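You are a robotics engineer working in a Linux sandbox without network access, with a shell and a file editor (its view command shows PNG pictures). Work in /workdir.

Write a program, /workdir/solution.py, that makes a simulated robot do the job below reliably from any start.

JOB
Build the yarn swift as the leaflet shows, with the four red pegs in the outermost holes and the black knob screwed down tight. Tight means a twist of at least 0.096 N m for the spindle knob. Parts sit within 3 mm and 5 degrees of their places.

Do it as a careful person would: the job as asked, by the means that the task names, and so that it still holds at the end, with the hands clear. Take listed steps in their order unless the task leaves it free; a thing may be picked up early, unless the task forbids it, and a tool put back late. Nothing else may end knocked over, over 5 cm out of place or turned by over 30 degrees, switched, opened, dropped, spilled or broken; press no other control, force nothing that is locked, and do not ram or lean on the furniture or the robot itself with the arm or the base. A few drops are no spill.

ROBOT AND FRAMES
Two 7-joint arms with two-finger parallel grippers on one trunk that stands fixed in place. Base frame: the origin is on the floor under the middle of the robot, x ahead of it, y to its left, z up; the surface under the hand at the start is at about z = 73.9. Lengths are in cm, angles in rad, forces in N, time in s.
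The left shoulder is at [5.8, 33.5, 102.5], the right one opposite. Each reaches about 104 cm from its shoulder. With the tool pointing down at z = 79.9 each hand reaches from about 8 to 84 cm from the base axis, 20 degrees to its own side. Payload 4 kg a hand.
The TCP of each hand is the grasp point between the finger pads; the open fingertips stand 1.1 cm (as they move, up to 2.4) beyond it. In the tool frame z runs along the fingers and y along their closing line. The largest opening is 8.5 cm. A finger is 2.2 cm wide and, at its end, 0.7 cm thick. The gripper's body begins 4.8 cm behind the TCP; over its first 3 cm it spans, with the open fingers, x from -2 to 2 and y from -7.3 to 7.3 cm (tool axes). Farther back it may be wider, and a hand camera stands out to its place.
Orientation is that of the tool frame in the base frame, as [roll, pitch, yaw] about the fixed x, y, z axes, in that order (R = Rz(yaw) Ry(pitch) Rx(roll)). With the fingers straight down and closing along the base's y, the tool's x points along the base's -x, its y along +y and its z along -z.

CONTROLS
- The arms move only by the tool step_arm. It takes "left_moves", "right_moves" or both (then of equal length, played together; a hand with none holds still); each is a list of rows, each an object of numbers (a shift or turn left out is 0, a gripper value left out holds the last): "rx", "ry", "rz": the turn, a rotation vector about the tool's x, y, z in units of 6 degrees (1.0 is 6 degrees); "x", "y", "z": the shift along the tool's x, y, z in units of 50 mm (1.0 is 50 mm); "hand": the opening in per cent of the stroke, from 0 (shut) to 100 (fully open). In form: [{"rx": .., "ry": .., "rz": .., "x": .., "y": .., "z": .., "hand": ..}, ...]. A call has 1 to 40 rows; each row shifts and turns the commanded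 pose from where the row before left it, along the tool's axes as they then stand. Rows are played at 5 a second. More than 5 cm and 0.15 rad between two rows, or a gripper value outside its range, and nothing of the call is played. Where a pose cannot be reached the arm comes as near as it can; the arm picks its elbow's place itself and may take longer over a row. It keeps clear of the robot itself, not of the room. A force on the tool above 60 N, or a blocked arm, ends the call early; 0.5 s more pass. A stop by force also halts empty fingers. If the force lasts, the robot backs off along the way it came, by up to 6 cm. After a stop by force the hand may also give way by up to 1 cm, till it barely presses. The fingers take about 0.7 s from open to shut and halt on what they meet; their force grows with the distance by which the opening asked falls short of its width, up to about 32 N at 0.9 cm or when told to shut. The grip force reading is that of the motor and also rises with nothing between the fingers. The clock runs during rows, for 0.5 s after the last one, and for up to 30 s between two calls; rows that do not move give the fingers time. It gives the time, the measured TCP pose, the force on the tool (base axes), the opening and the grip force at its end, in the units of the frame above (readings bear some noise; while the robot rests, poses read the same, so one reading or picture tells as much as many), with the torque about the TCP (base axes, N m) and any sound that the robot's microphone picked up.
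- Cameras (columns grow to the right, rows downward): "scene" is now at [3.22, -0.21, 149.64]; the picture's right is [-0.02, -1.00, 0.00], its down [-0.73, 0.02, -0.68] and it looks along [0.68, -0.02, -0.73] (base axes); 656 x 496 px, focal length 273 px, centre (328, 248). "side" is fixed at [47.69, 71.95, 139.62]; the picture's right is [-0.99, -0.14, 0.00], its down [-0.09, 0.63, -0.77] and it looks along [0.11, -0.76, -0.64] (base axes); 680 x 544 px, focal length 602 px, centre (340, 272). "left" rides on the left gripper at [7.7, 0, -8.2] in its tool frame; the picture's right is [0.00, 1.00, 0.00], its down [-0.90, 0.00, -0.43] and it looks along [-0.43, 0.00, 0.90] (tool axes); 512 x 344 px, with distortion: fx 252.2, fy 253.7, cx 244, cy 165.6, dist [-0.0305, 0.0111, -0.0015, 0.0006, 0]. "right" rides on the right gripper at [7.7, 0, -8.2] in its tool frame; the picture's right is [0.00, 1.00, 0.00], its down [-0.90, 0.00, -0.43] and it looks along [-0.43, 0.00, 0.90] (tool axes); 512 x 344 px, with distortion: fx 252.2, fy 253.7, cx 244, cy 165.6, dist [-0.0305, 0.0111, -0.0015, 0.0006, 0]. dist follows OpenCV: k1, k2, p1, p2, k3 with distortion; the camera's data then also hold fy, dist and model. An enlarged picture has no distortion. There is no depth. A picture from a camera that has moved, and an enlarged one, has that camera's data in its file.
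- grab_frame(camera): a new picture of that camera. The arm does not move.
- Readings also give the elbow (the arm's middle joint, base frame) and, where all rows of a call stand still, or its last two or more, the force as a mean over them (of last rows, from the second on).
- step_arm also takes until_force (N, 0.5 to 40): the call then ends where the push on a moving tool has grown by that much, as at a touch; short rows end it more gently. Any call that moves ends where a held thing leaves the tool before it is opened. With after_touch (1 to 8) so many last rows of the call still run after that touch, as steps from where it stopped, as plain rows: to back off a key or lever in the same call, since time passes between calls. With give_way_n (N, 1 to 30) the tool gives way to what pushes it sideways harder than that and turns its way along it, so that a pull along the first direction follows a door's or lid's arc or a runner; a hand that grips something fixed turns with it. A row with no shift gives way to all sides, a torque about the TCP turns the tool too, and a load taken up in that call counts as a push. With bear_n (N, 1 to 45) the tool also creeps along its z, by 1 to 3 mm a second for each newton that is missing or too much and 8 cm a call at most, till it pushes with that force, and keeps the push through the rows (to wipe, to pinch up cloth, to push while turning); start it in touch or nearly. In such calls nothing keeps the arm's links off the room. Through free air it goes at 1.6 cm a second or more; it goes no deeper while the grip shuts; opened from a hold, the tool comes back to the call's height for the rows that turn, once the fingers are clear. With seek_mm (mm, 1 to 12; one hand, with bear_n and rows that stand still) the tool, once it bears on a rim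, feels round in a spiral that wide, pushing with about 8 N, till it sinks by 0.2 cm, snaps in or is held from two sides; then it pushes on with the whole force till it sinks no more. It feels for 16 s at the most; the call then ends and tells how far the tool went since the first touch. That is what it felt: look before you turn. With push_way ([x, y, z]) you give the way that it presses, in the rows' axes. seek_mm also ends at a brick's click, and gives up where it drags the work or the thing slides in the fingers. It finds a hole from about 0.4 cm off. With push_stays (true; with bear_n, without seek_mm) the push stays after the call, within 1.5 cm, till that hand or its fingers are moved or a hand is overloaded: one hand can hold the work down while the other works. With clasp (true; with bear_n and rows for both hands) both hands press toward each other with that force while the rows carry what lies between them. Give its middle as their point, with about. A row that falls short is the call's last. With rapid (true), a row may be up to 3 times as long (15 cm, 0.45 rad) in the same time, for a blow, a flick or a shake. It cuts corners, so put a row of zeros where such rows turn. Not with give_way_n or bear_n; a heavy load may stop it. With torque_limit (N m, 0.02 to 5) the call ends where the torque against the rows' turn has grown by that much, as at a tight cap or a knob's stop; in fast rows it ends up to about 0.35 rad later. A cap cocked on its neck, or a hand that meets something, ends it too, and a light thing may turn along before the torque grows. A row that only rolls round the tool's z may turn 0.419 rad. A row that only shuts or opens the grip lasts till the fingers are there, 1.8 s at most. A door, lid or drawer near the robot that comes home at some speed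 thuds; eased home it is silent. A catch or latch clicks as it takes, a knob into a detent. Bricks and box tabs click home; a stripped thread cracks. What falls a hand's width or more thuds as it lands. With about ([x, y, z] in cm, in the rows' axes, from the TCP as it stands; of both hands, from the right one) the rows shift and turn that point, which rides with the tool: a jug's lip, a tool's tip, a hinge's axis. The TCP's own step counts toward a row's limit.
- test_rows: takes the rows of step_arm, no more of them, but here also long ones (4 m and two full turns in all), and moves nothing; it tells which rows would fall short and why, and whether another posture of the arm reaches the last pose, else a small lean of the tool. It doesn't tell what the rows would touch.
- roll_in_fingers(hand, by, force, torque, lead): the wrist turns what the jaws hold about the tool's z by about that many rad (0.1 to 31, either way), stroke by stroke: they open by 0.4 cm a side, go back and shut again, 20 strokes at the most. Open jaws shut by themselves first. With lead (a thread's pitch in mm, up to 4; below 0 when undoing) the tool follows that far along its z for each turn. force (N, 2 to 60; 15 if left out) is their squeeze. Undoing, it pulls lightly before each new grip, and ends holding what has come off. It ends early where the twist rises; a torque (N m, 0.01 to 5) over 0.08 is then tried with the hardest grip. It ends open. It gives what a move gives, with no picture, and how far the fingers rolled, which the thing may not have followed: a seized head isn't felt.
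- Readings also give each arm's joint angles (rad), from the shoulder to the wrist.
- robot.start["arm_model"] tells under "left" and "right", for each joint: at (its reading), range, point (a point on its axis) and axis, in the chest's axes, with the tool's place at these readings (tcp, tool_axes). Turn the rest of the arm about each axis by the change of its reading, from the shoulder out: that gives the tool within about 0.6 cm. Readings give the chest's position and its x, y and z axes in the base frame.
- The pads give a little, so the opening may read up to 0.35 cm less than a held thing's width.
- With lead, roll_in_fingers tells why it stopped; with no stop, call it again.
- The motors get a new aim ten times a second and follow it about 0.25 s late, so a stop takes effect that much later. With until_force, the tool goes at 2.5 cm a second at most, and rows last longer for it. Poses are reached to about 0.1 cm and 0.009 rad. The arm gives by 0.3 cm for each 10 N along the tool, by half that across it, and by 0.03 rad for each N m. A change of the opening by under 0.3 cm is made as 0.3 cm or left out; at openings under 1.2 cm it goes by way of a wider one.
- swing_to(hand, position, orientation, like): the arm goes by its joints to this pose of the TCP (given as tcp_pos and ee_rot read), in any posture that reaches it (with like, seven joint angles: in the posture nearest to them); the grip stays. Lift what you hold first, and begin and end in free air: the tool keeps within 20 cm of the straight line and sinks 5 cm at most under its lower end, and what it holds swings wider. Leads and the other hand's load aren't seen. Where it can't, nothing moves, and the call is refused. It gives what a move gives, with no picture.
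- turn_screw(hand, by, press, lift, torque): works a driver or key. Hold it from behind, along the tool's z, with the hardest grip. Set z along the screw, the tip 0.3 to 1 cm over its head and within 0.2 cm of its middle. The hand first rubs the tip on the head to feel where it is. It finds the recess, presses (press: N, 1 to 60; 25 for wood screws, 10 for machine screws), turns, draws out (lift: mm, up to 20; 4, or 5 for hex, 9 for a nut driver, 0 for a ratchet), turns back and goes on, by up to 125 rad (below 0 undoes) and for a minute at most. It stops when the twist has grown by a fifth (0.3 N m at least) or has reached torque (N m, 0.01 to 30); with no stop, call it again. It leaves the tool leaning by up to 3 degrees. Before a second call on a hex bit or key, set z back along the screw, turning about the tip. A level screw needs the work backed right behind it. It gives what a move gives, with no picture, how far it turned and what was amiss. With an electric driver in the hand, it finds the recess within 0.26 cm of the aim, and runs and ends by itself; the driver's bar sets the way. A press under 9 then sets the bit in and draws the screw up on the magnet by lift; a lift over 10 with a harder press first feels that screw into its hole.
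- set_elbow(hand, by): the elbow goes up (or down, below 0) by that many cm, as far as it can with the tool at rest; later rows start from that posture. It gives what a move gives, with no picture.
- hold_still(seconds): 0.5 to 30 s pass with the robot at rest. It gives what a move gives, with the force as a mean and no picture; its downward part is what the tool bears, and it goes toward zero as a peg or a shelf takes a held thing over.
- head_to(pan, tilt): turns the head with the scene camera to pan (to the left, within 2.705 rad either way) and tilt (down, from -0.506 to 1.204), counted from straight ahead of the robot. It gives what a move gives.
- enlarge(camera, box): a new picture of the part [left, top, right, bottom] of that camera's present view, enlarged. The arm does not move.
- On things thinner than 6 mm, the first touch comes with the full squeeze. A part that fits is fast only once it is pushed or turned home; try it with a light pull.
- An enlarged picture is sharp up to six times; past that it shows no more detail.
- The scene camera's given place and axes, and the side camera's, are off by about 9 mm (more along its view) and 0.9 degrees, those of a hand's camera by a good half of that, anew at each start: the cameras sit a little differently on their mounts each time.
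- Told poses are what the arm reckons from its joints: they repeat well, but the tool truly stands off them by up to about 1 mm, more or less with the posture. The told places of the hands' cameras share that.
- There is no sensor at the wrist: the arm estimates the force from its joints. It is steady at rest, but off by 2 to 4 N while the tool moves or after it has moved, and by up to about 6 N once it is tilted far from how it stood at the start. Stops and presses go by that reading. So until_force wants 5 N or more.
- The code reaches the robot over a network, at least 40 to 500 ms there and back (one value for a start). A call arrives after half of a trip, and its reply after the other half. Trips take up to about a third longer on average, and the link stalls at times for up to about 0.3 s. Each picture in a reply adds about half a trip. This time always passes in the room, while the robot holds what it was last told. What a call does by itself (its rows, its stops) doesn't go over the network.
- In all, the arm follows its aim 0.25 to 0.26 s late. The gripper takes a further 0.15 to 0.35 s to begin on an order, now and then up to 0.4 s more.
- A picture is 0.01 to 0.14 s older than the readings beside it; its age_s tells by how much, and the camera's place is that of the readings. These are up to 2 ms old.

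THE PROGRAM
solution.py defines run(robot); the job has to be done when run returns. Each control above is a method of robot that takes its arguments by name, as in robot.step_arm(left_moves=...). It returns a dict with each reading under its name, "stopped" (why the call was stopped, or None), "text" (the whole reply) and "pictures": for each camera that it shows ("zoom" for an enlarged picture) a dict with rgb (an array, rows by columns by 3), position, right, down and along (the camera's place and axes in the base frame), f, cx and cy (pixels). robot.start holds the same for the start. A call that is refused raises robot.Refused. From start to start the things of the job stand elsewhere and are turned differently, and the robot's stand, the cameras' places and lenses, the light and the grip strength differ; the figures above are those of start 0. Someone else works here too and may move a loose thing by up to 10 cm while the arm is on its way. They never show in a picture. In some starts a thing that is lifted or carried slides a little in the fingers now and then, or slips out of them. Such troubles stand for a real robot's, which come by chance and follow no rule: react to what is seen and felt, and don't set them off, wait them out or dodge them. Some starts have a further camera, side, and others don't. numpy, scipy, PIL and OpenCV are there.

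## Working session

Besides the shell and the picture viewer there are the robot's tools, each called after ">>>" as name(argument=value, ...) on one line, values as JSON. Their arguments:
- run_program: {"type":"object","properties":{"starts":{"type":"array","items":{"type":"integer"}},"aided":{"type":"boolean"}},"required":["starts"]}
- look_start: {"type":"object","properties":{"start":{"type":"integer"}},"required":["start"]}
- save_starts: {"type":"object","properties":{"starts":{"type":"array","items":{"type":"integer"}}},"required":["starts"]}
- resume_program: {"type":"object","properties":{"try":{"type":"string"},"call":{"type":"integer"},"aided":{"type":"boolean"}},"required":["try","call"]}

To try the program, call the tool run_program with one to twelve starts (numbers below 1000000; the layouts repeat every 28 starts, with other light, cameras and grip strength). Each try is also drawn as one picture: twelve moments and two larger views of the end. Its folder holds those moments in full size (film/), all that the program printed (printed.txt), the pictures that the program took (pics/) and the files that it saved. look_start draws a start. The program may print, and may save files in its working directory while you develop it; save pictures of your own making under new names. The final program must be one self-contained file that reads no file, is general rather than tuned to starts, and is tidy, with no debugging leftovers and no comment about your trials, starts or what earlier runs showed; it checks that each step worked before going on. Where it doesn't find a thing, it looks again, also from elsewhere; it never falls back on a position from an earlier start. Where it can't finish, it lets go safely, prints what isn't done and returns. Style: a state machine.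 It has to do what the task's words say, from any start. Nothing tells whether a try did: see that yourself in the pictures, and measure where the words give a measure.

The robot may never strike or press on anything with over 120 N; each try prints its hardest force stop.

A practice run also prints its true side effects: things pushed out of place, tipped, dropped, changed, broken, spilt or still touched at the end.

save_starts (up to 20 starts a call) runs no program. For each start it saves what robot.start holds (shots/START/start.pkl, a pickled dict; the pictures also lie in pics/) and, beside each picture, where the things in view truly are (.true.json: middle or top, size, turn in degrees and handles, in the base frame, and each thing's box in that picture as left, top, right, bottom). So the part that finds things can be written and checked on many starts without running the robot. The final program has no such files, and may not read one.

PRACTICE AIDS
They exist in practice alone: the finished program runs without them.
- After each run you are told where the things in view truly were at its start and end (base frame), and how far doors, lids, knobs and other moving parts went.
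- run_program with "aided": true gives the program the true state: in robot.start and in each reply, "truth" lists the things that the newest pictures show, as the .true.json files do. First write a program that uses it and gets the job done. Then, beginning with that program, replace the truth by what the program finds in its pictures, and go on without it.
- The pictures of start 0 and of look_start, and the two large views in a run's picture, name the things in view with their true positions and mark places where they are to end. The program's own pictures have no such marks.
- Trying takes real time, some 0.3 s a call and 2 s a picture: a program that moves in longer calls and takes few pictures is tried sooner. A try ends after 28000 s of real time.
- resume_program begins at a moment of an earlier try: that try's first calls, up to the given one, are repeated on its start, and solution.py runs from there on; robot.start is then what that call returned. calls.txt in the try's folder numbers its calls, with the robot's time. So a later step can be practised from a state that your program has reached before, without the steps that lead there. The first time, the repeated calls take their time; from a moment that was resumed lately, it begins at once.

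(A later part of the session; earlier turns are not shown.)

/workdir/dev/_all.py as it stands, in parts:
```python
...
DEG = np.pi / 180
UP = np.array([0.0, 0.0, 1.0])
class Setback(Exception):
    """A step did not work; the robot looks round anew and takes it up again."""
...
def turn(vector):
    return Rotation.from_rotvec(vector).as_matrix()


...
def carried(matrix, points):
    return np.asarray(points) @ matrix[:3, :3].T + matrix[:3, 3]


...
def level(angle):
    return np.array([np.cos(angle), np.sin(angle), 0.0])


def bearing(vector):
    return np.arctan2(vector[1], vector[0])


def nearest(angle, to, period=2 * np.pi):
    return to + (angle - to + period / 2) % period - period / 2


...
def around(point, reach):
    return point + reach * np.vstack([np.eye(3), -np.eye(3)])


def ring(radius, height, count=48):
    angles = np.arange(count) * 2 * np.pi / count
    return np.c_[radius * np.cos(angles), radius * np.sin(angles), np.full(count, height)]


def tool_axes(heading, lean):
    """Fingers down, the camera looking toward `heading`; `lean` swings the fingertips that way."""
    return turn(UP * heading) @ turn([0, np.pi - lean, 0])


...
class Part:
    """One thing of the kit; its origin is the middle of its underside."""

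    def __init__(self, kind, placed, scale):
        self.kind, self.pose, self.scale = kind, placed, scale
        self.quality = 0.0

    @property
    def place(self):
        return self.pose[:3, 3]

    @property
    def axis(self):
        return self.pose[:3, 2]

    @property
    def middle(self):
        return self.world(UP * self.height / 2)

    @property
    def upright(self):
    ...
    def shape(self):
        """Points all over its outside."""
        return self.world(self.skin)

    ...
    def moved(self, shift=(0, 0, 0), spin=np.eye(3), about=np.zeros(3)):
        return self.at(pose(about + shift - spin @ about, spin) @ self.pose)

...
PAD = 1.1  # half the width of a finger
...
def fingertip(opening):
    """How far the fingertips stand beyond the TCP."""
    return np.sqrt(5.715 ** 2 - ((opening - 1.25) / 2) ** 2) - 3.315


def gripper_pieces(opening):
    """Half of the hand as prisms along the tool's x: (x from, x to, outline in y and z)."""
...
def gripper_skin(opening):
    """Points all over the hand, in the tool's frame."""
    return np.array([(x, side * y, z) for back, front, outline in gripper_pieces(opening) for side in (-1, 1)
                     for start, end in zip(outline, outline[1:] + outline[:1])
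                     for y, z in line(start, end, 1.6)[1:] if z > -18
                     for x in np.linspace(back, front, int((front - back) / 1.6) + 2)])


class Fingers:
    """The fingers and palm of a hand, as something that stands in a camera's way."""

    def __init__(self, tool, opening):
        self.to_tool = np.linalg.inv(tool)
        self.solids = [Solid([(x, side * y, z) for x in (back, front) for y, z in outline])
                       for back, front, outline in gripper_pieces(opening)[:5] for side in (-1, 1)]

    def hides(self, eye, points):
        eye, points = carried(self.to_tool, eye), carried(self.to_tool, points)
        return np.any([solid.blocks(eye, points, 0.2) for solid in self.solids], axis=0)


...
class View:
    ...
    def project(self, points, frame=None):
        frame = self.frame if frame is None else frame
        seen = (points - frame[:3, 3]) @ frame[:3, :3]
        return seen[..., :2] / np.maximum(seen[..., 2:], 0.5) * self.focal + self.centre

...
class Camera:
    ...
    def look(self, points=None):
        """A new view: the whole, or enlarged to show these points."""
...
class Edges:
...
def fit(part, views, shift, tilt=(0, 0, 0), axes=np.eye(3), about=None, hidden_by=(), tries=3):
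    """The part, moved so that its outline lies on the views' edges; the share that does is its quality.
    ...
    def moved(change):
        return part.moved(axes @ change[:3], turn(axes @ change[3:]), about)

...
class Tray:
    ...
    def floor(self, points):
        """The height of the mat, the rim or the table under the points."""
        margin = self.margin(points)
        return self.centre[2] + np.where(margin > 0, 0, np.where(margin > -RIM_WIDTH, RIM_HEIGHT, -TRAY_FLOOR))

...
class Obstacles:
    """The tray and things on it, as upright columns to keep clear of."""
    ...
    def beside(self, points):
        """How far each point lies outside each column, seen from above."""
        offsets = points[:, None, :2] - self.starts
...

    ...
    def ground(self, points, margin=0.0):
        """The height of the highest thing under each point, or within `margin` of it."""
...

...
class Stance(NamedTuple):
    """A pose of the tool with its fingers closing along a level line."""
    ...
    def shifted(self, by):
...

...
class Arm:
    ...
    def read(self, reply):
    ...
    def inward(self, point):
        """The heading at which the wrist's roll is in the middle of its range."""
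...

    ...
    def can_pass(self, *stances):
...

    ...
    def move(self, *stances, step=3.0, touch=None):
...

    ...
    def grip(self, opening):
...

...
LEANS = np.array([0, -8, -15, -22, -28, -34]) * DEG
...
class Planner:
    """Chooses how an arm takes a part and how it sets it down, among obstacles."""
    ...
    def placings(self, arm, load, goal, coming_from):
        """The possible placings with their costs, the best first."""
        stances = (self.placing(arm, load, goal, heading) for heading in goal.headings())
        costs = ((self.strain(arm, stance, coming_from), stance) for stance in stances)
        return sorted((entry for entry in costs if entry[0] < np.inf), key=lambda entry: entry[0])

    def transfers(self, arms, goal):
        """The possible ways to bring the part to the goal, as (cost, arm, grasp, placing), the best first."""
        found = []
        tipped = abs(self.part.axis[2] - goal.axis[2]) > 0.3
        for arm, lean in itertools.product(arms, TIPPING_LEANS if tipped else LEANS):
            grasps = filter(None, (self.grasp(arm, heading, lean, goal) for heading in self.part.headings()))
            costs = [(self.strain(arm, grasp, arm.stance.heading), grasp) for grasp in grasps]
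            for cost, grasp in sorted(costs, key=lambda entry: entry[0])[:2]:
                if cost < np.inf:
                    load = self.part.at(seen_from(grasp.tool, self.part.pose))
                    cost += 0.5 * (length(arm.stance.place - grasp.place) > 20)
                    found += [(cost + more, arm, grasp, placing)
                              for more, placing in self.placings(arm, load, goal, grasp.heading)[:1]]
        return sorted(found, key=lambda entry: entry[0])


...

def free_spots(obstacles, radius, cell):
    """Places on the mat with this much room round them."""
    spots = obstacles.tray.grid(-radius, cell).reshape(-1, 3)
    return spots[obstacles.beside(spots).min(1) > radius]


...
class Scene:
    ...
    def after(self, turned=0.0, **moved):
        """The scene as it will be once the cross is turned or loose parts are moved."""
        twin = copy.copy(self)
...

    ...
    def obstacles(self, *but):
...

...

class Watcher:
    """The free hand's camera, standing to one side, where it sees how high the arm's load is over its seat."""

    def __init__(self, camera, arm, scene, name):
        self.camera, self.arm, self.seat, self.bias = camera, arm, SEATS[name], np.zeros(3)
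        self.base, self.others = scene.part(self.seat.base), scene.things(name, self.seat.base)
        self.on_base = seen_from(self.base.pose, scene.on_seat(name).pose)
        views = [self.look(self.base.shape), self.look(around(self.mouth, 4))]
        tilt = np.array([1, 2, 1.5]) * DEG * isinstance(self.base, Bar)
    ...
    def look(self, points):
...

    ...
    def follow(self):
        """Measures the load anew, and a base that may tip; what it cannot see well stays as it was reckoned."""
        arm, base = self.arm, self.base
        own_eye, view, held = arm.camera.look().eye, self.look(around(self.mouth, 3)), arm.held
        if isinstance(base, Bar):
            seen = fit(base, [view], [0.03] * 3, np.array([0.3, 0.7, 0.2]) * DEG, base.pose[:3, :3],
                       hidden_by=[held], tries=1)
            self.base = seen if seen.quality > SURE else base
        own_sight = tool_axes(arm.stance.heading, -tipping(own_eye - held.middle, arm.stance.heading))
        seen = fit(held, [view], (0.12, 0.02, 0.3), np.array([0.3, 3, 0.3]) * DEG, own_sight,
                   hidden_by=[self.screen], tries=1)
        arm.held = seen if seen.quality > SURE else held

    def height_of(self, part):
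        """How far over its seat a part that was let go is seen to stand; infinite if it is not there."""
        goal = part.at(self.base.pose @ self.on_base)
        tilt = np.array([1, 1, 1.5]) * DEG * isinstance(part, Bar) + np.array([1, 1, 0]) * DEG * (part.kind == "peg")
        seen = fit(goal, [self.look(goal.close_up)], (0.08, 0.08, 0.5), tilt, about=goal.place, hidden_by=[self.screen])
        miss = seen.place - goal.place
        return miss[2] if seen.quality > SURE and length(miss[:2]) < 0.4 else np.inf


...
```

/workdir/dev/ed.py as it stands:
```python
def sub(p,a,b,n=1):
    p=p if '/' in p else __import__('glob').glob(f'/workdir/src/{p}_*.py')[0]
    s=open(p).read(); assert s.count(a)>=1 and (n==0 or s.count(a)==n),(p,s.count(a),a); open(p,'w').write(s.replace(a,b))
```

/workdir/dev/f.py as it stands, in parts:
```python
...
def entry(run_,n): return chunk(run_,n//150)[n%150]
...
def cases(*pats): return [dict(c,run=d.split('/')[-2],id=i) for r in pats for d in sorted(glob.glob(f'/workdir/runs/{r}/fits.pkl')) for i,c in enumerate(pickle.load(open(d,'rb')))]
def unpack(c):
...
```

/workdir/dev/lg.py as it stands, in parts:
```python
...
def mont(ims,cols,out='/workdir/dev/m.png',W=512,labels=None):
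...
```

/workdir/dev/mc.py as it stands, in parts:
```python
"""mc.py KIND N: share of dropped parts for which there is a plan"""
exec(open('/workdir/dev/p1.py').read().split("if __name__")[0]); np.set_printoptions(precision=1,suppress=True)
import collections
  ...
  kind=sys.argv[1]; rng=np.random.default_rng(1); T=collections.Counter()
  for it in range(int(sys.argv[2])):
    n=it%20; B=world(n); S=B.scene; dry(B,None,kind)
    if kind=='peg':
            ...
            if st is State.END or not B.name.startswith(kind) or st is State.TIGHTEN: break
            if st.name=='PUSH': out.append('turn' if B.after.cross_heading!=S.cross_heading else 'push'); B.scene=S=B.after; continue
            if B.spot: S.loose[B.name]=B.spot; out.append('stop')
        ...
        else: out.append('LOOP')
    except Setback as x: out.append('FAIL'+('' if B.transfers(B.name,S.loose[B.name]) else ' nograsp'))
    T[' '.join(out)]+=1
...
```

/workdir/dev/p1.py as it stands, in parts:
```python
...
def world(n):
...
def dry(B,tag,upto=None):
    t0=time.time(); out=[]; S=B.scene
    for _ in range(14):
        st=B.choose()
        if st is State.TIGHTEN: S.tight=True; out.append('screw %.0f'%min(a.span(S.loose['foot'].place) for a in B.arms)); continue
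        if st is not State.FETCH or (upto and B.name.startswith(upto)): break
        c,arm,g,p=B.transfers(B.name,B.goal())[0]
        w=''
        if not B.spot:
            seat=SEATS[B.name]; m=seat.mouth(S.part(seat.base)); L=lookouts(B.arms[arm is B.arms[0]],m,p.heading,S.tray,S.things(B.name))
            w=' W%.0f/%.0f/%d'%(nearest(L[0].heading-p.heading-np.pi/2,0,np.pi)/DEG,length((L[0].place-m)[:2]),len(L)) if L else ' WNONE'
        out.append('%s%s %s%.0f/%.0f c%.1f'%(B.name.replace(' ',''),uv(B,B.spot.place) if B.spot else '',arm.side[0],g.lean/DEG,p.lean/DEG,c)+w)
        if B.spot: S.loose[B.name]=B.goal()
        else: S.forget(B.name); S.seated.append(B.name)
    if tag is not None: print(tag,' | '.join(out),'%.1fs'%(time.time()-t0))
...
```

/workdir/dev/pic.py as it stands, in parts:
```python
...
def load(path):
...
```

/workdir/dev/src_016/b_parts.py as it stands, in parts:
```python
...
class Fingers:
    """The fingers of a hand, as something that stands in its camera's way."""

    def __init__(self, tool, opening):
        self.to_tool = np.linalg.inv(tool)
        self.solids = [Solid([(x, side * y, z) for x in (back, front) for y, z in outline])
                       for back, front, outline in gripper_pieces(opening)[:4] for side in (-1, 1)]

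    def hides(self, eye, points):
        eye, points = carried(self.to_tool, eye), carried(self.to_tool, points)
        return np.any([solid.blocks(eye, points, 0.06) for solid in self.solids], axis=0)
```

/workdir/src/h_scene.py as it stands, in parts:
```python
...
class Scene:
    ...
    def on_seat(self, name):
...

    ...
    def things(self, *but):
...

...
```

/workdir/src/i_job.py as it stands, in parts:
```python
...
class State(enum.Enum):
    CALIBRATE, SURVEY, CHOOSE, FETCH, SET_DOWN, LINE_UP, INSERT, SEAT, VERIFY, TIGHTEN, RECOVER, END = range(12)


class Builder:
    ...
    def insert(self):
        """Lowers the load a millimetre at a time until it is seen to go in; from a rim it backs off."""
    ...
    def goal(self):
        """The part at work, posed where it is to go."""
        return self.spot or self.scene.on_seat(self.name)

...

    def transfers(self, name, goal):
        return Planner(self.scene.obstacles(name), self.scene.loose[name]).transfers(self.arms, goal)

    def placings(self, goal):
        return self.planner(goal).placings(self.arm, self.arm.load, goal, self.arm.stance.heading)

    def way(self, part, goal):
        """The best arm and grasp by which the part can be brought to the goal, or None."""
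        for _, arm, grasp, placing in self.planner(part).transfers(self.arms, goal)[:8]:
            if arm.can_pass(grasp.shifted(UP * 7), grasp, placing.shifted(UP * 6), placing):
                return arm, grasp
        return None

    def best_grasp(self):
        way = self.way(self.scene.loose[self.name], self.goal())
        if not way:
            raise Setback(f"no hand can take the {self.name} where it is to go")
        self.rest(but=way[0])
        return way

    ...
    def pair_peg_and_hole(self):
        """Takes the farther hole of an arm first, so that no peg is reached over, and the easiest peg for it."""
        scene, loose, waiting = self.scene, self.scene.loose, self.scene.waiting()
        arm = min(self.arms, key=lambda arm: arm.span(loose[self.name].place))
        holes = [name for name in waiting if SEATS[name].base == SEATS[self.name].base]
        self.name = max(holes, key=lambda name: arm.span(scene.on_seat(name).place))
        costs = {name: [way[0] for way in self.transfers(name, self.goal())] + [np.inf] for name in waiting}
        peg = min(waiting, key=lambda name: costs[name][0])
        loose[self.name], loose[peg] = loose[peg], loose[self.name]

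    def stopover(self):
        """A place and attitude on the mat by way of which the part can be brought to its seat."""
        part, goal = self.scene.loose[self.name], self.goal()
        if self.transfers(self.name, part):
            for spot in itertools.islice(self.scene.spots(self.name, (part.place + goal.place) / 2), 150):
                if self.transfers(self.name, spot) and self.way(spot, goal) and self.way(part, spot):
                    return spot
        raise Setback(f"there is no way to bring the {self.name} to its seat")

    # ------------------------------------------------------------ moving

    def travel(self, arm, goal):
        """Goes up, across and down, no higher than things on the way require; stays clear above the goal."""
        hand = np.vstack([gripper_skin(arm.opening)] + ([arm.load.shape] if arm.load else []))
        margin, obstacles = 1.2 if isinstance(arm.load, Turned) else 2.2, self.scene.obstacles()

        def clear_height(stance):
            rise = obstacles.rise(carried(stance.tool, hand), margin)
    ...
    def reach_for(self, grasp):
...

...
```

View /workdir/dev/m.png

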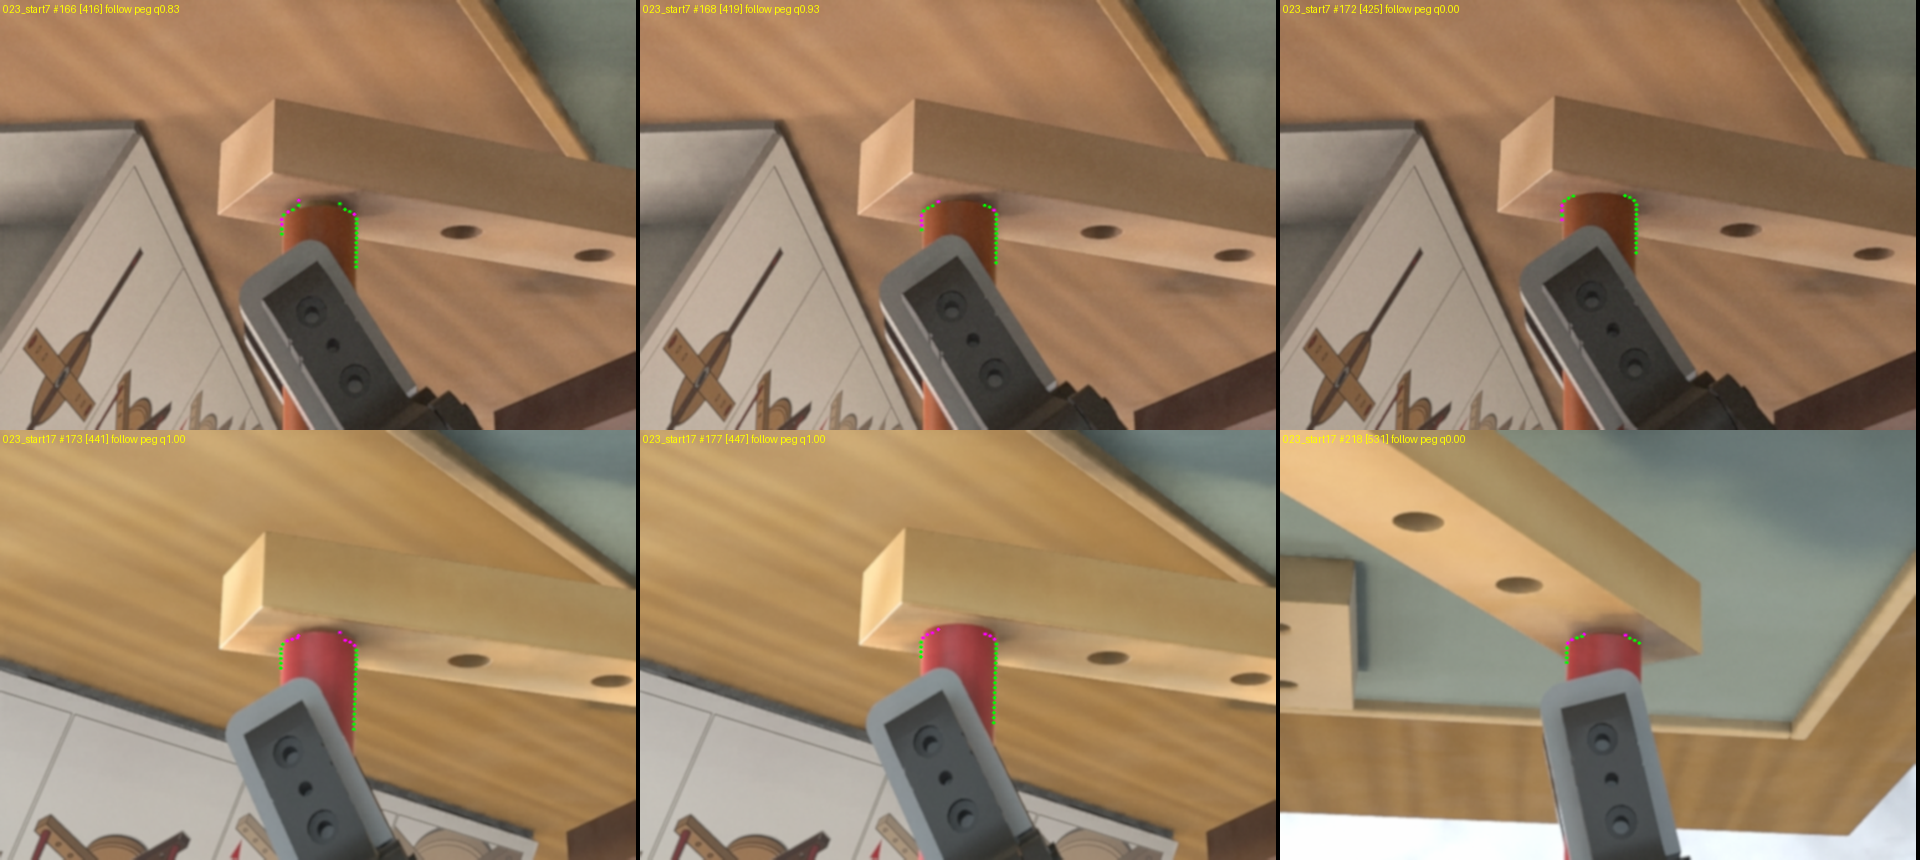

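```bash
cd /workdir && cat > /tmp/a.py <<'EOF'
exec(open('/workdir/dev/f.py').read())
ims=[]
for r in ('023_start7','023_start17','023_start0','023_start12','023_start13','021_start3'):
    c=[c for c in cases(r) if c['who']=='sight'][1]
    p,vs,hid=unpack(c); v=vs[0]; im=(255*(v.rgb/255)**.6).astype(np.uint8).copy(); F=v.hidden_by[0]; T=np.linalg.inv(F.to_tool)
    for i,s in enumerate(F.solids): cv2.polylines(im,[cv2.convexHull(v.project(carried(T,s.corners)).round().astype(np.int32))],True,[(255,0,0),(0,255,0),(0,0,255),(255,255,0),(0,255,255)][i//2],1)
    ims.append(im)
mont(ims,3,W=640)
EOF
python3 /tmp/a.py
```

```text
(no output)
```

View /workdir/dev/m.png

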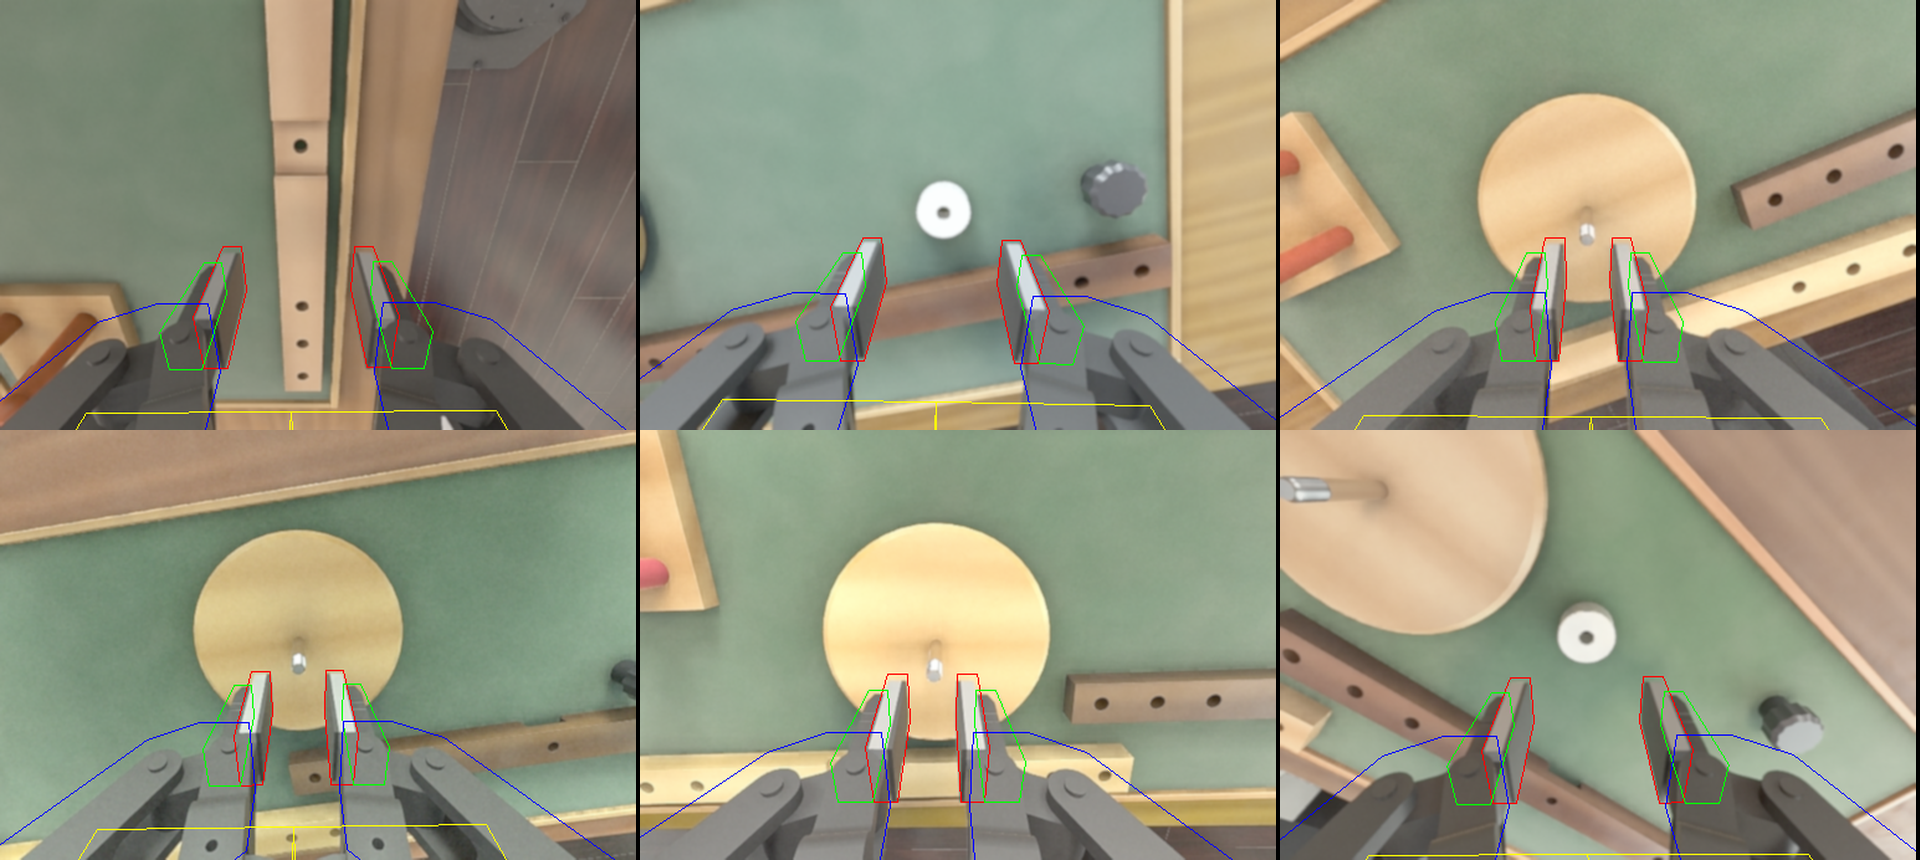

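```bash
cd /workdir && python3 - <<'EOF'
import sys; sys.path.insert(0,'/workdir/dev')
from ed import sub
sub('b','"""The fingers and palm of a hand, as','"""The fingers of a hand, as')
sub('b','gripper_pieces(opening)[:5]','gripper_pieces(opening)[:3]')
sub('h','''        own_eye, view, held = arm.camera.look().eye, self.look(around(self.mouth, 3)), arm.held
''','''        own_eye, view, held = arm.camera.look().eye, self.look(around(self.mouth + 2 * UP, 3.5)), arm.held
''')
sub('h','''        seen = fit(held, [view], (0.12, 0.02, 0.3), np.array([0.3, 3, 0.3]) * DEG, own_sight,
                   hidden_by=[self.screen], tries=1)''','''        free = self.entered < 0.5
        seen = fit(held, [view], (0.12, 0.02, 0.3 if free else 0.01), np.array([0.3, 3, 0.3]) * DEG, own_sight,
                   hidden_by=[self.base], tries=int(free))''')
sub('h','''    @property
    def screen(self):
        """The base as something that hides the load's lower end, but not a shoulder that rests on it."""
        return self.base.moved(-0.35 * UP)

''','')
sub('h','''        seen = fit(goal, [self.look(goal.close_up)], (0.08, 0.08, 0.5), tilt, about=goal.place, hidden_by=[self.screen])''',
'''        seen = fit(goal, [self.look(goal.close_up)], (0.08, 0.08, 0.5), tilt, about=goal.place,
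                   hidden_by=[self.base.moved(-0.35 * UP)])''')

sub('g','''def free_spots(''','''def push_strokes(arms, obstacles, path):
    """Ways to lead the shut fingertips along a path, as (cost, arm, stances), the best first."""
    hand, found = gripper_skin(0), []
    for arm, quarter, lean in itertools.product(arms, range(4), LEANS[::2]):
        heading = nearest(bearing(path[-1] - path[0]) + quarter * np.pi / 2, arm.inward(path[0]))
        to_tcp = UP * PAD * abs(np.sin(lean)) - tool_axes(heading, lean)[:, 2] * fingertip(0)
        stances = [Stance(point + to_tcp, heading, lean) for point in path]
        if all(map(arm.reaches, stances)):
            room = min(about.room(carried(stance.tool, hand)) for about, stance in zip(obstacles, stances))
            if room > 0:
                found.append((abs(lean) - min(room, 1) + 0.1 * abs(heading - arm.inward(path[0])), arm, stances))
    return sorted(found, key=lambda entry: entry[0])


def free_spots(''')

sub('h','''class Watcher:''','''class Push(NamedTuple):
    """Where the fingertips go, and the scene at each of these points."""
    path: list
    scenes: list


def cross_turns(scene):
    """Pushes against the pale arm that turn the cross without its meeting anything."""
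    pale = scene.part("pale")
    in_the_way = Obstacles(scene.tray, [part for name, part in scene.loose.items() if name != "foot"])
    ends = np.vstack([scene.part(name).shape for name in ("pale", "dark") if name in scene.seated]) - pale.place
    for sense, side, size in itertools.product((-1, 1), (0, np.pi), range(15, 121, 15)):
        angles = sense * np.arange(-10, size + 1, 5) * DEG
        if all(in_the_way.room(pale.place + ends @ turn(-UP * angle)) > 0.7 for angle in angles[3:]):
            yield Push([pale.place + 0.4 * UP + 10 * level(scene.cross_heading + side + angle - sense * 16 * DEG)
                        for angle in angles], [scene.after(angle * (angle * sense > 0)) for angle in angles])


def shoves(scene, name):
    """Pushes that slide a small part away from whatever it lies against."""
    part = scene.loose[name]
    others = scene.obstacles(name, *scene.seated)
    for heading, aside in itertools.product(bearing(part.axis) + np.arange(12) * 30 * DEG, (0, -0.9, 0.9)):
        way, stretches = level(heading), np.arange(-1.0, 7)
        behind = part.middle + way * (((part.shape - part.middle) @ way).min() - 1.2) + np.cross(UP, way) * aside
        path = behind + np.outer(stretches, way)
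        path[:, 2] = max(part.shape[:, 2].min(), scene.tray.floor(path[:, None] + ring(1.5, 0, 8)).max()) + 0.25
        parts = [part.moved(way * max(stretch, 0)) for stretch in stretches]
        gaps = [(moved.shape[:, 2] - others.ground(moved.shape)).min() for moved in parts]
        if min(gaps) > min(gaps[0], 0) - 0.1:
            yield Push(list(path), [scene.after(**{name: moved}) for moved in parts])


class Watcher:''')
EOF
sed -n '/def choose/,/def fetch/p' src/i_job.py
```

```text
    def choose(self):
        """Settles the next step, in the leaflet's order."""
        scene, foot, self.spot = self.scene, self.scene.loose["foot"], None
        if not scene.seated:
            spot = best_spot(self.arms, scene.tray, foot, scene.things("foot"))
            if length(spot - foot.place) > 1:
                self.name, self.spot = "foot", foot.at(pose(spot))
                return State.FETCH
        if "knob" in scene.seated and not scene.tight:
            self.name = "knob"
            return State.TIGHTEN
        if not scene.waiting():
            return State.END
        self.name = scene.waiting()[0]
        if self.name == "pale":
            scene.cross_heading = best_cross(self.arms, scene.tray, foot.place, scene.scale, scene.things())[1]
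        if kind_of(self.name) == "peg":
            self.pair_peg_and_hole()
        if not self.way(scene.loose[self.name], self.goal()):
            self.spot = self.stopover()
        return State.FETCH

    def fetch(self):
```

```bash
cd /workdir && python3 - <<'EOF'
import sys,re; sys.path.insert(0,'/workdir/dev')
from ed import sub
def cut(p,a,b):
    p=__import__('glob').glob(f'/workdir/src/{p}_*.py')[0]; s=open(p).read(); i=s.index(a); j=s.index(b,i); open(p,'w').write(s[:i]+s[j:])
cut('g','def push_strokes','def free_spots')
cut('h','class Push','class Watcher')
s=open('/workdir/src/h_scene.py').read(); i=s.index('\n\nclass Watcher')
open('/workdir/src/h_scene.py','w').write(s[:i])
open('/workdir/src/j_watch.py','w').write('\n\n# ---------------------------------------------------------------- watching a part go in\n'+s[i+1:])
import os; os.rename('/workdir/src/i_job.py','/workdir/src/k_job.py')
open('/workdir/src/i_route.py','w').write('''

# ---------------------------------------------------------------- getting a part to its seat

class Push(NamedTuple):
    """A stroke of the shut fingertips against a part, with the scene as it is at each point of their path."""
    name: str
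    path: list
    scenes: list

    def stroke(self, arms):
        """The best arm and stances for it, or None."""
        hand, found = gripper_skin(0), []
        obstacles = [self.scenes[0].obstacles()] + [scene.obstacles(self.name) for scene in self.scenes[1:]]
        for arm, quarter, lean in itertools.product(arms, range(4), LEANS[::2]):
            inward = arm.inward(self.path[0])
            heading = nearest(bearing(self.path[-1] - self.path[0]) + quarter * np.pi / 2, inward)
            to_tcp = UP * PAD * abs(np.sin(lean)) - tool_axes(heading, lean)[:, 2] * fingertip(0)
            stances = [Stance(point + to_tcp, heading, lean) for point in self.path]
            if all(map(arm.reaches, stances)):
                room = min(things.room(carried(stance.tool, hand)) for things, stance in zip(obstacles, stances))
                found += [(abs(lean) + 0.1 * abs(heading - inward) - min(room, 1), arm, stances)] * bool(room > 0)
        return next(((arm, stances) for _, arm, stances in cheapest(found)[:3]
                     if arm.can_pass(stances[0], stances[-1])), None)


def cross_turns(scene):
    """Pushes against the pale arm that turn the cross without its meeting anything."""
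    hub = scene.part("pale").place
    in_the_way = Obstacles(scene.tray, [part for name, part in scene.loose.items() if name != "foot"])
    cross = np.vstack([scene.part(name).shape for name in ("pale", "dark") if name in scene.seated]) - hub
    for sense, side, size in itertools.product((-1, 1), (0, np.pi), range(15, 121, 15)):
        angles = sense * np.arange(-10, size + 1, 5) * DEG
        if all(in_the_way.room(hub + cross @ turn(-UP * angle)) > 0.7 for angle in angles[3:]):
            beside_arm = scene.cross_heading + side + angles - sense * 17 * DEG
            yield Push("pale", [hub + 0.4 * UP + 10 * level(heading) for heading in beside_arm],
                       [scene.after(angle * (angle * sense > 0)) for angle in angles])


def shoves(scene, name):
    """Pushes that slide a small part away from whatever it lies against."""
    part, others = scene.loose[name], scene.obstacles(name, *scene.seated)
    for heading, aside in itertools.product(bearing(part.axis) + np.arange(12) * 30 * DEG, (0, -0.9, 0.9)):
        way, stretches = level(heading), np.arange(-1.0, 6)
        behind = part.middle + way * (((part.shape - part.middle) @ way).min() - 1.2) + np.cross(UP, way) * aside
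        path = behind + np.outer(stretches, way)
        path[:, 2] = max(part.shape[:, 2].min(), scene.tray.floor(path[:, None] + ring(1.5, 0, 8)).max()) + 0.25
        parts = [part.moved(way * max(stretch, 0)) for stretch in stretches]
        gaps = [(moved.shape[:, 2] - others.ground(moved.shape)).min() for moved in parts]
        if min(gaps) > min(gaps[0], 0) - 0.1 and gaps[-1] > -0.2:
            yield Push(name, list(path), [scene.after(**{name: moved}) for moved in parts])


class Route:
    """The ways in which a loose part can get to a goal: at once, by a stopover on the mat, or after a push."""

    def __init__(self, arms, scene, name, goal=None):
        self.arms, self.scene, self.name = arms, scene, name
        self.part, self.goal, self.obstacles = scene.loose[name], goal or scene.goal(name), scene.obstacles(name)

    def transfers(self, part, goal):
        return Planner(self.obstacles, part).transfers(self.arms, goal)

    def cost(self):
        return min((way[0] for way in self.transfers(self.part, self.goal)), default=100 + self.crowding())

    def crowding(self):
        return np.sum(np.maximum(0, 8 - self.obstacles.beside(self.part.middle[None])) ** 2)

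    def way(self, part=None, goal=None):
        """The best arm and grasp for one carry, or None."""
        for _, arm, grasp, placing in self.transfers(part or self.part, goal or self.goal)[:8]:
            if arm.can_pass(grasp.shifted(UP * 7), grasp, placing.shifted(UP * 6), placing):
                return arm, grasp
        return None

    def stopover(self):
        """A place and attitude on the mat by way of which two carries do it, or None."""
        spots = itertools.islice(self.scene.spots(self.name, (self.part.place + self.goal.place) / 2), 400)
        return next((spot for spot in (spots if self.way(goal=self.part) else ())
                     if self.transfers(spot, self.goal) and self.way(goal=spot) and self.way(part=spot)), None)

    def push(self):
        """The push that opens a way or else leaves the part the most room, with its arm and stances."""
        pushes = [*(cross_turns(self.scene) if "pale" in self.scene.seated else ()),
                  *(shoves(self.scene, self.name) if isinstance(self.part, Turned) else ())]
        routes = [Route(self.arms, push.scenes[-1], self.name) for push in pushes]
        ranked = cheapest((route.crowding() + 0.3 * len(push.path) + 30 * (push.name == self.name), push, route)
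                          for push, route in zip(pushes, routes))
        strokes = [(push, route, stroke) for _, push, route in ranked if (stroke := push.stroke(self.arms))]
        if not strokes:
            raise Setback(f"there is no way to bring the {self.name} to its seat")
        push, _, stroke = next((entry for entry in strokes if entry[1].way() or entry[1].stopover()), strokes[0])
        return push, *stroke
''')
sub('a','''def tool_axes(''','''def cheapest(entries):
    """Entries that begin with their cost, in its order."""
    return sorted(entries, key=lambda entry: entry[0])


def tool_axes(''')
sub('g','return sorted((entry for entry in costs if entry[0] < np.inf), key=lambda entry: entry[0])','return cheapest(entry for entry in costs if entry[0] < np.inf)')
sub('g','sorted(costs, key=lambda entry: entry[0])[:2]','cheapest(costs)[:2]')
sub('g','sorted(found, key=lambda entry: entry[0])','cheapest(found)',0)
sub('k','''        if not self.way(scene.loose[self.name], self.goal()):
            self.spot = self.stopover()
        return State.FETCH
''','''        if self.route().way():
            return State.FETCH
        self.spot = self.route().stopover()
        return State.FETCH if self.spot else State.PUSH

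    def push(self):
        """Makes room round a part that no hand can take: turns the cross, or slides the part away."""
        push, self.arm, stances = self.route().push()
        self.arm.grip(0)
        self.travel(self.arm, stances[0].shifted(UP * 4))
        self.reach_for(stances[0])
        self.scene = push.scenes[-1]
        self.arm.move(*stances, stances[-2], step=0.35, touch=12)
        self.travel(self.arm, self.arm.stance.shifted(UP * 7))
        return State.SURVEY
''')
sub('k','''    CALIBRATE, SURVEY, CHOOSE, FETCH, SET_DOWN, LINE_UP, INSERT, SEAT, VERIFY, TIGHTEN, RECOVER, END = range(12)''',
'''    CALIBRATE, SURVEY, CHOOSE, PUSH, FETCH, SET_DOWN, LINE_UP, INSERT, SEAT, VERIFY, TIGHTEN, RECOVER, END = range(13)''')
cut('k','    def transfers(self, name','    def placings')
cut('k','    def way(self','    def best_grasp')
cut('k','    def stopover','    # ------------------------------------------------------------ moving')
sub('k','''    def placings(self, goal):''','''    def route(self):
        return Route(self.arms, self.scene, self.name, self.spot)

    def placings(self, goal):''')
sub('k','self.way(self.scene.loose[self.name], self.goal())','self.route().way()')
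sub('k','return self.spot or self.scene.on_seat(self.name)','return self.spot or self.scene.goal(self.name)')
sub('k','''        costs = {name: [way[0] for way in self.transfers(name, self.goal())] + [np.inf] for name in waiting}
        peg = min(waiting, key=lambda name: costs[name][0])
''','''        peg = min(waiting, key=lambda name: Route(self.arms, scene, name, self.goal()).cost())
''')
sub('/workdir/dev/p1.py','B.transfers(B.name,B.goal())[0]','B.route().transfers(S.loose[B.name],B.goal())[0]')
sub('/workdir/dev/mc.py',"if st.name=='PUSH': out.append('turn' if B.after.cross_heading!=S.cross_heading else 'push'); B.scene=S=B.after; continue","if st.name=='PUSH': P=B.route().push()[0]; out.append('turn' if P.name=='pale' else 'push'); B.scene=S=P.scenes[-1]; continue")
sub('/workdir/dev/mc.py',"('' if B.transfers(B.name,S.loose[B.name]) else ' nograsp')","''")
sub('/workdir/dev/mc.py',"n=it%20; B=world(n); S=B.scene; dry(B,None,kind)","""n=it%20; B=world(n); f=f'/workdir/dev/cache/{kind}{n}.pkl'
    if not os.path.exists(f): dry(B,None,kind); pickle.dump((B.scene,B.name),open(f,'wb'))
    B.scene,B.name=pickle.load(open(f,'rb')); S=B.scene; B.spot=None; rng=np.random.default_rng(it)""")
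sub('/workdir/dev/mc.py',"for it in range(int(sys.argv[2])):","for it in range(*map(int,sys.argv[2].split(':'))):")
EOF
cat >> dev/ed.py <<'EOF'
def cut(p,a,b,new=''):
    p=p if '/' in p else __import__('glob').glob(f'/workdir/src/{p}_*.py')[0]; s=open(p).read(); i=s.index(a); j=s.index(b,i); open(p,'w').write(s[:i]+new+s[j:])
EOF
mkdir -p dev/cache; python3 --version; time timeout 560 python3 dev/mc.py peg 40 v
```

```text
Python 3.13.15
0 0 [] at [59.9 25.5] hub [13.4 -4.8] axis [ 0.7 -0.7  0. ] margin 9.0 0.2s [1]
1 1 ['turn', 'stop'] at [61.  14.9] hub [-7.5  8.2] axis [-0.9 -0.3  0. ] margin 6.7 11.5s [41]
2 2 ['turn'] at [39.  -4.7] hub [-17.9 -10.3] axis [-0.7 -0.7  0. ] margin -9.6 9.4s [34]
3 3 ['stop'] at [62.  19.3] hub [18.  -9.6] axis [0.8 0.6 0. ] margin 9.4 1.7s [6]
4 4 ['turn', 'stop'] at [ 64.8 -18.5] hub [-18.2 -11.3] axis [ 0.1 -1.   0. ] margin 1.2 13.3s [40]
5 5 ['turn', 'stop'] at [70.5 14.7] hub [  8.7 -11.3] axis [-0.1 -1.   0. ] margin 1.2 11.7s [40]
6 6 [] at [42.   6.9] hub [ 5.8 20.4] axis [ 0.6 -0.8  0. ] margin 0.6 2.4s [3]
7 7 ['turn', 'stop'] at [54.4  9.7] hub [12.7  9.3] axis [-0.3 -1.   0. ] margin 4.1 11.2s [39]
8 8 ['stop'] at [ 64.8 -18.8] hub [-14.4   7.4] axis [0.9 0.5 0. ] margin 0.8 2.2s [5]
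9 9 ['stop'] at [68.5 62.1] hub [ 28.1 -22.6] axis [-1.  -0.2  0. ] margin -10.7 2.8s [6]
10 10 ['turn'] at [61.9 23.2] hub [  9.8 -10.6] axis [ 0.6 -0.8  0. ] margin 8.8 6.7s [41]
11 11 ['stop'] at [56.  19.8] hub [19.2 -8.9] axis [0.6 0.8 0. ] margin 10.1 4.9s [7]
12 12 ['turn', 'stop'] at [76.6 12.9] hub [-13.1   9.4] axis [-0.8 -0.6  0. ] margin 4.9 11.5s [40]
13 13 ['turn'] at [59.6 44.2] hub [11.3 -8.6] axis [ 0.8 -0.6  0. ] margin 9.5 6.4s [40]
14 14 ['turn', 'stop'] at [57.7 15.2] hub [8.3 7.5] axis [-0.7  0.7  0. ] margin 11.0 12.1s [42]
15 15 ['turn', 'stop'] at [61.4 29. ] hub [10.1 -9.6] axis [-1. -0.  0.] margin 10.0 7.1s [39]
16 16 ['turn', 'push', 'stop'] at [79.4 12. ] hub [-13.1 -12. ] axis [-1.   0.3  0. ] margin -5.8 13.5s [88]
17 17 [] at [65.3 39. ] hub [ 14.7 -12.8] axis [1.  0.2 0. ] margin 5.1 0.6s [2]
18 18 ['turn', 'stop'] at [62.7 26.2] hub [ 8.8 -8.6] axis [0.6 0.8 0. ] margin 11.0 8.5s [42]
19 19 ['turn', 'stop'] at [77.1  5.5] hub [-18.1 -11.8] axis [-1.  -0.1  0. ] margin 3.2 21.9s [40]
20 0 ['turn', 'turn', 'turn', 'turn', 'turn', 'turn', 'turn', 'turn', 'turn', 'turn', 'LOOP'] at [64.4 20.8] hub [-7.2  6.9] axis [0.9 0.5 0. ] margin 10.2 70.2s [350]
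21 1 ['turn'] at [58.5 21.6] hub [-9.3 15.6] axis [-0.1  1.   0. ] margin 4.5 9.8s [36]
22 2 ['stop'] at [83.  18.2] hub [27.8 10.8] axis [ 0.6 -0.8  0. ] margin -9.6 3.5s [6]
23 3 ['stop'] at [70.2 15.6] hub [ 10.7 -14.9] axis [-0.1  1.   0. ] margin 1.7 4.2s [9]
24 4 [] at [ 45.5 -12. ] hub [-7.3 14.1] axis [-1.   0.2  0. ] margin 2.4 3.2s [3]
25 5 ['turn'] at [69.2 15.4] hub [ 9.3 -9.9] axis [ 1.  -0.1  0. ] margin 5.7 7.4s [35]
26 6 ['turn', 'stop'] at [44.2 28.2] hub [17.6  8.7] axis [ 0.9 -0.4  0. ] margin 4.2 9.5s [52]
27 7 [] at [58.6 22. ] hub [23.3 -8.8] axis [1.  0.3 0. ] margin 6.4 2.6s [4]
28 8 ['turn', 'stop'] at [ 75.7 -16.6] hub [-15.9 -12. ] axis [0.8 0.6 0. ] margin -9.5 11.5s [40]
29 9 ['turn'] at [57.5 40. ] hub [13.6 -8.9] axis [ 0.4 -0.9  0. ] margin 4.7 6.8s [34]
30 10 ['turn', 'stop'] at [72.3 17.2] hub [ 9.1 -7.7] axis [ 0.8 -0.6  0. ] margin 5.0 9.8s [43]
31 11 ['stop'] at [64.5 18.9] hub [ 12.6 -14.3] axis [-0.7 -0.7  0. ] margin 2.2 2.1s [5]
32 12 ['turn', 'stop'] at [57.9 37.7] hub [10.5 10.6] axis [ 0.5 -0.9  0. ] margin 1.3 7.7s [39]
33 13 ['turn'] at [56.3 49.6] hub [ 16.8 -11.6] axis [1.  0.2 0. ] margin 5.1 6.6s [55]
34 14 ['stop'] at [64.8 28.7] hub [ 16.9 -14.7] axis [-0.4 -0.9  0. ] margin 3.1 5.1s [7]
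35 15 ['turn', 'turn', 'turn', 'turn', 'turn', 'turn', 'turn', 'LOOP'] at [68.6 27.1] hub [5.8 6.5] axis [-0.9  0.4  0. ] margin 4.6 40.7s [241]
36 16 ['turn', 'stop'] at [51.  27.9] hub [11.1 10.2] axis [-0.3  1.   0. ] margin 7.8 11.0s [41]
37 17 ['turn', 'push', 'stop'] at [81.2 40.7] hub [  8.6 -21.8] axis [ 0.6 -0.8  0. ] margin -9.7 13.0s [99]
38 18 ['turn'] at [81.7 33.9] hub [ 10.9 -17.2] axis [0.7 0.7 0. ] margin -9.2 6.4s [36]
real	9m20.011s
user	9m19.762s
sys	0m0.136s
```

```bash
cd /workdir && python3 - <<'EOF'
import sys,re; sys.path.insert(0,'/workdir/dev')
from ed import *
cut('i','    def push(self):','        return push, *stroke','''    def push(self):
        """A push that opens a way, or failing that one that changes things, with its arm and stances."""
        pushes = [*(cross_turns(self.scene) if "pale" in self.scene.seated else ()),
                  *(shoves(self.scene, self.name) if isinstance(self.part, Turned) else ())]
        routes = [Route(self.arms, push.scenes[-1], self.name) for push in pushes]
        ranked = cheapest((route.crowding() + 0.3 * len(push.path) + 30 * (push.name == self.name), push, route)
                          for push, route in zip(pushes, routes))
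        possible = []
        for _, push, route in ranked:
            stroke = push.stroke(self.arms)
            if stroke and (route.way() or route.stopover()):
                return push, *stroke
            possible += [(push, *stroke)] if stroke else []
        if not possible:
            raise Setback(f"there is no way to bring the {self.name} to its seat")
        return max(possible, key=lambda entry: (entry[0].name == self.name, len(entry[0].path) > 7))
''')
s=open('src/i_route.py').read(); assert s.endswith('        return push, *stroke\n'); open('src/i_route.py','w').write(s[:-len('        return push, *stroke\n')])
EOF
(timeout 560 python3 dev/mc.py peg 20:36:15 v; timeout 400 python3 dev/mc.py collar 20 v) > /tmp/o1 2>&1 & timeout 560 python3 dev/mc.py knob 30 v > /tmp/o2 2>&1; wait; cat /tmp/o1 /tmp/o2
```

```text
20 0 ['push', 'push', 'turn', 'stop'] at [64.4 20.8] hub [ 2.8 -9.6] axis [-1.  0.  0.] margin 10.2 14.6s [76]
35 15 ['push', 'turn', 'turn', 'turn', 'turn', 'turn', 'turn', 'LOOP'] at [68.6 27.1] hub [8.3 2.7] axis [-0.6  0.8  0. ] margin 4.6 41.4s [229]
Counter({'push push turn stop': 1, 'push turn turn turn turn turn turn LOOP': 1})
0 0 [] at [60.5 -1. ] hub [-10.9   5.8] axis [0. 0. 1.] margin 12.4 1.1s [2]
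1 1 [] at [ 67.2 -13.1] hub [ -0.8 -17.6] axis [0. 0. 1.] margin 7.2 0.8s [2]
2 2 [] at [ 60.3 -31.9] hub [ -7.1 -31.8] axis [0. 0. 1.] margin 10.8 0.9s [2]
3 3 [] at [ 43.2 -21.8] hub [-8.2 27.2] axis [0. 0. 1.] margin 4.3 1.1s [2]
4 4 ['stop'] at [ 56.4 -12.8] hub [-12.6   4.5] axis [-0.4 -0.9  0. ] margin 13.3 2.3s [5]
5 5 ['FAIL'] at [57.5 -2.6] hub [-1.  -9.6] axis [0. 0. 1.] margin 12.1 2.3s [0]
6 6 ['push', 'stop'] at [67.8 10.8] hub [-9.8 -0.6] axis [-0.7 -0.7  0. ] margin 1.3 4.0s [9]
7 7 [] at [ 64.2 -12.1] hub [-7.8  6.2] axis [0. 0. 1.] margin 5.9 1.0s [2]
8 8 [] at [ 58.1 -26.9] hub [-16.4  17.6] axis [0.9 0.5 0. ] margin 10.1 0.6s [2]
9 9 ['stop'] at [68. 14.] hub [-11.1   5.4] axis [-0.5 -0.9  0. ] margin 13.7 1.6s [5]
10 10 ['stop'] at [68.  -4.2] hub [-13.6   1.7] axis [-0.8 -0.6  0. ] margin 9.6 1.6s [5]
11 11 [] at [ 69.3 -15.9] hub [-15.4   6.9] axis [0. 0. 1.] margin 1.9 1.0s [2]
12 12 ['push'] at [78.7 -2.9] hub [-29.5  10.2] axis [ 0.8 -0.6  0. ] margin 7.7 1.1s [18]
13 13 [] at [69.8 13. ] hub [-16.2   9.4] axis [0. 0. 1.] margin 13.1 0.7s [2]
14 14 [] at [60.6 -3.9] hub [-5.4  9.5] axis [0. 0. 1.] margin 11.6 1.1s [2]
15 15 [] at [76.9  4.3] hub [-13.4   8.1] axis [0. 0. 1.] margin 4.2 0.6s [2]
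16 16 [] at [67.2  7.7] hub [-9.8  6.7] axis [0. 0. 1.] margin 6.7 0.9s [2]
17 17 [] at [67.2  1.5] hub [-8.4 16.8] axis [0. 0. 1.] margin 11.8 0.9s [2]
18 18 ['push', 'stop'] at [70.1  6.5] hub [-5.4  8.8] axis [-0.6 -0.8  0. ] margin 10.8 3.0s [9]
19 19 [] at [76.8 -2.4] hub [-27.5   4.1] axis [0. 0. 1.] margin 4.5 0.6s [2]
Counter({'': 13, 'stop': 3, 'push stop': 2, 'FAIL': 1, 'push': 1})
0 0 [] at [59.6 -2.8] hub [-12.2   7.4] axis [0. 0. 1.] margin 11.7 0.7s [1]
1 1 [] at [ 65.  -18.2] hub [ -4.3 -21.9] axis [0. 0. 1.] margin 8.8 0.4s [1]
2 2 [] at [ 57.  -38.4] hub [-12.  -37.2] axis [0. 0. 1.] margin 13.5 0.4s [1]
3 3 [] at [ 51.7 -23.5] hub [-13.9  20.8] axis [0. 0. 1.] margin 12.9 0.6s [1]
```

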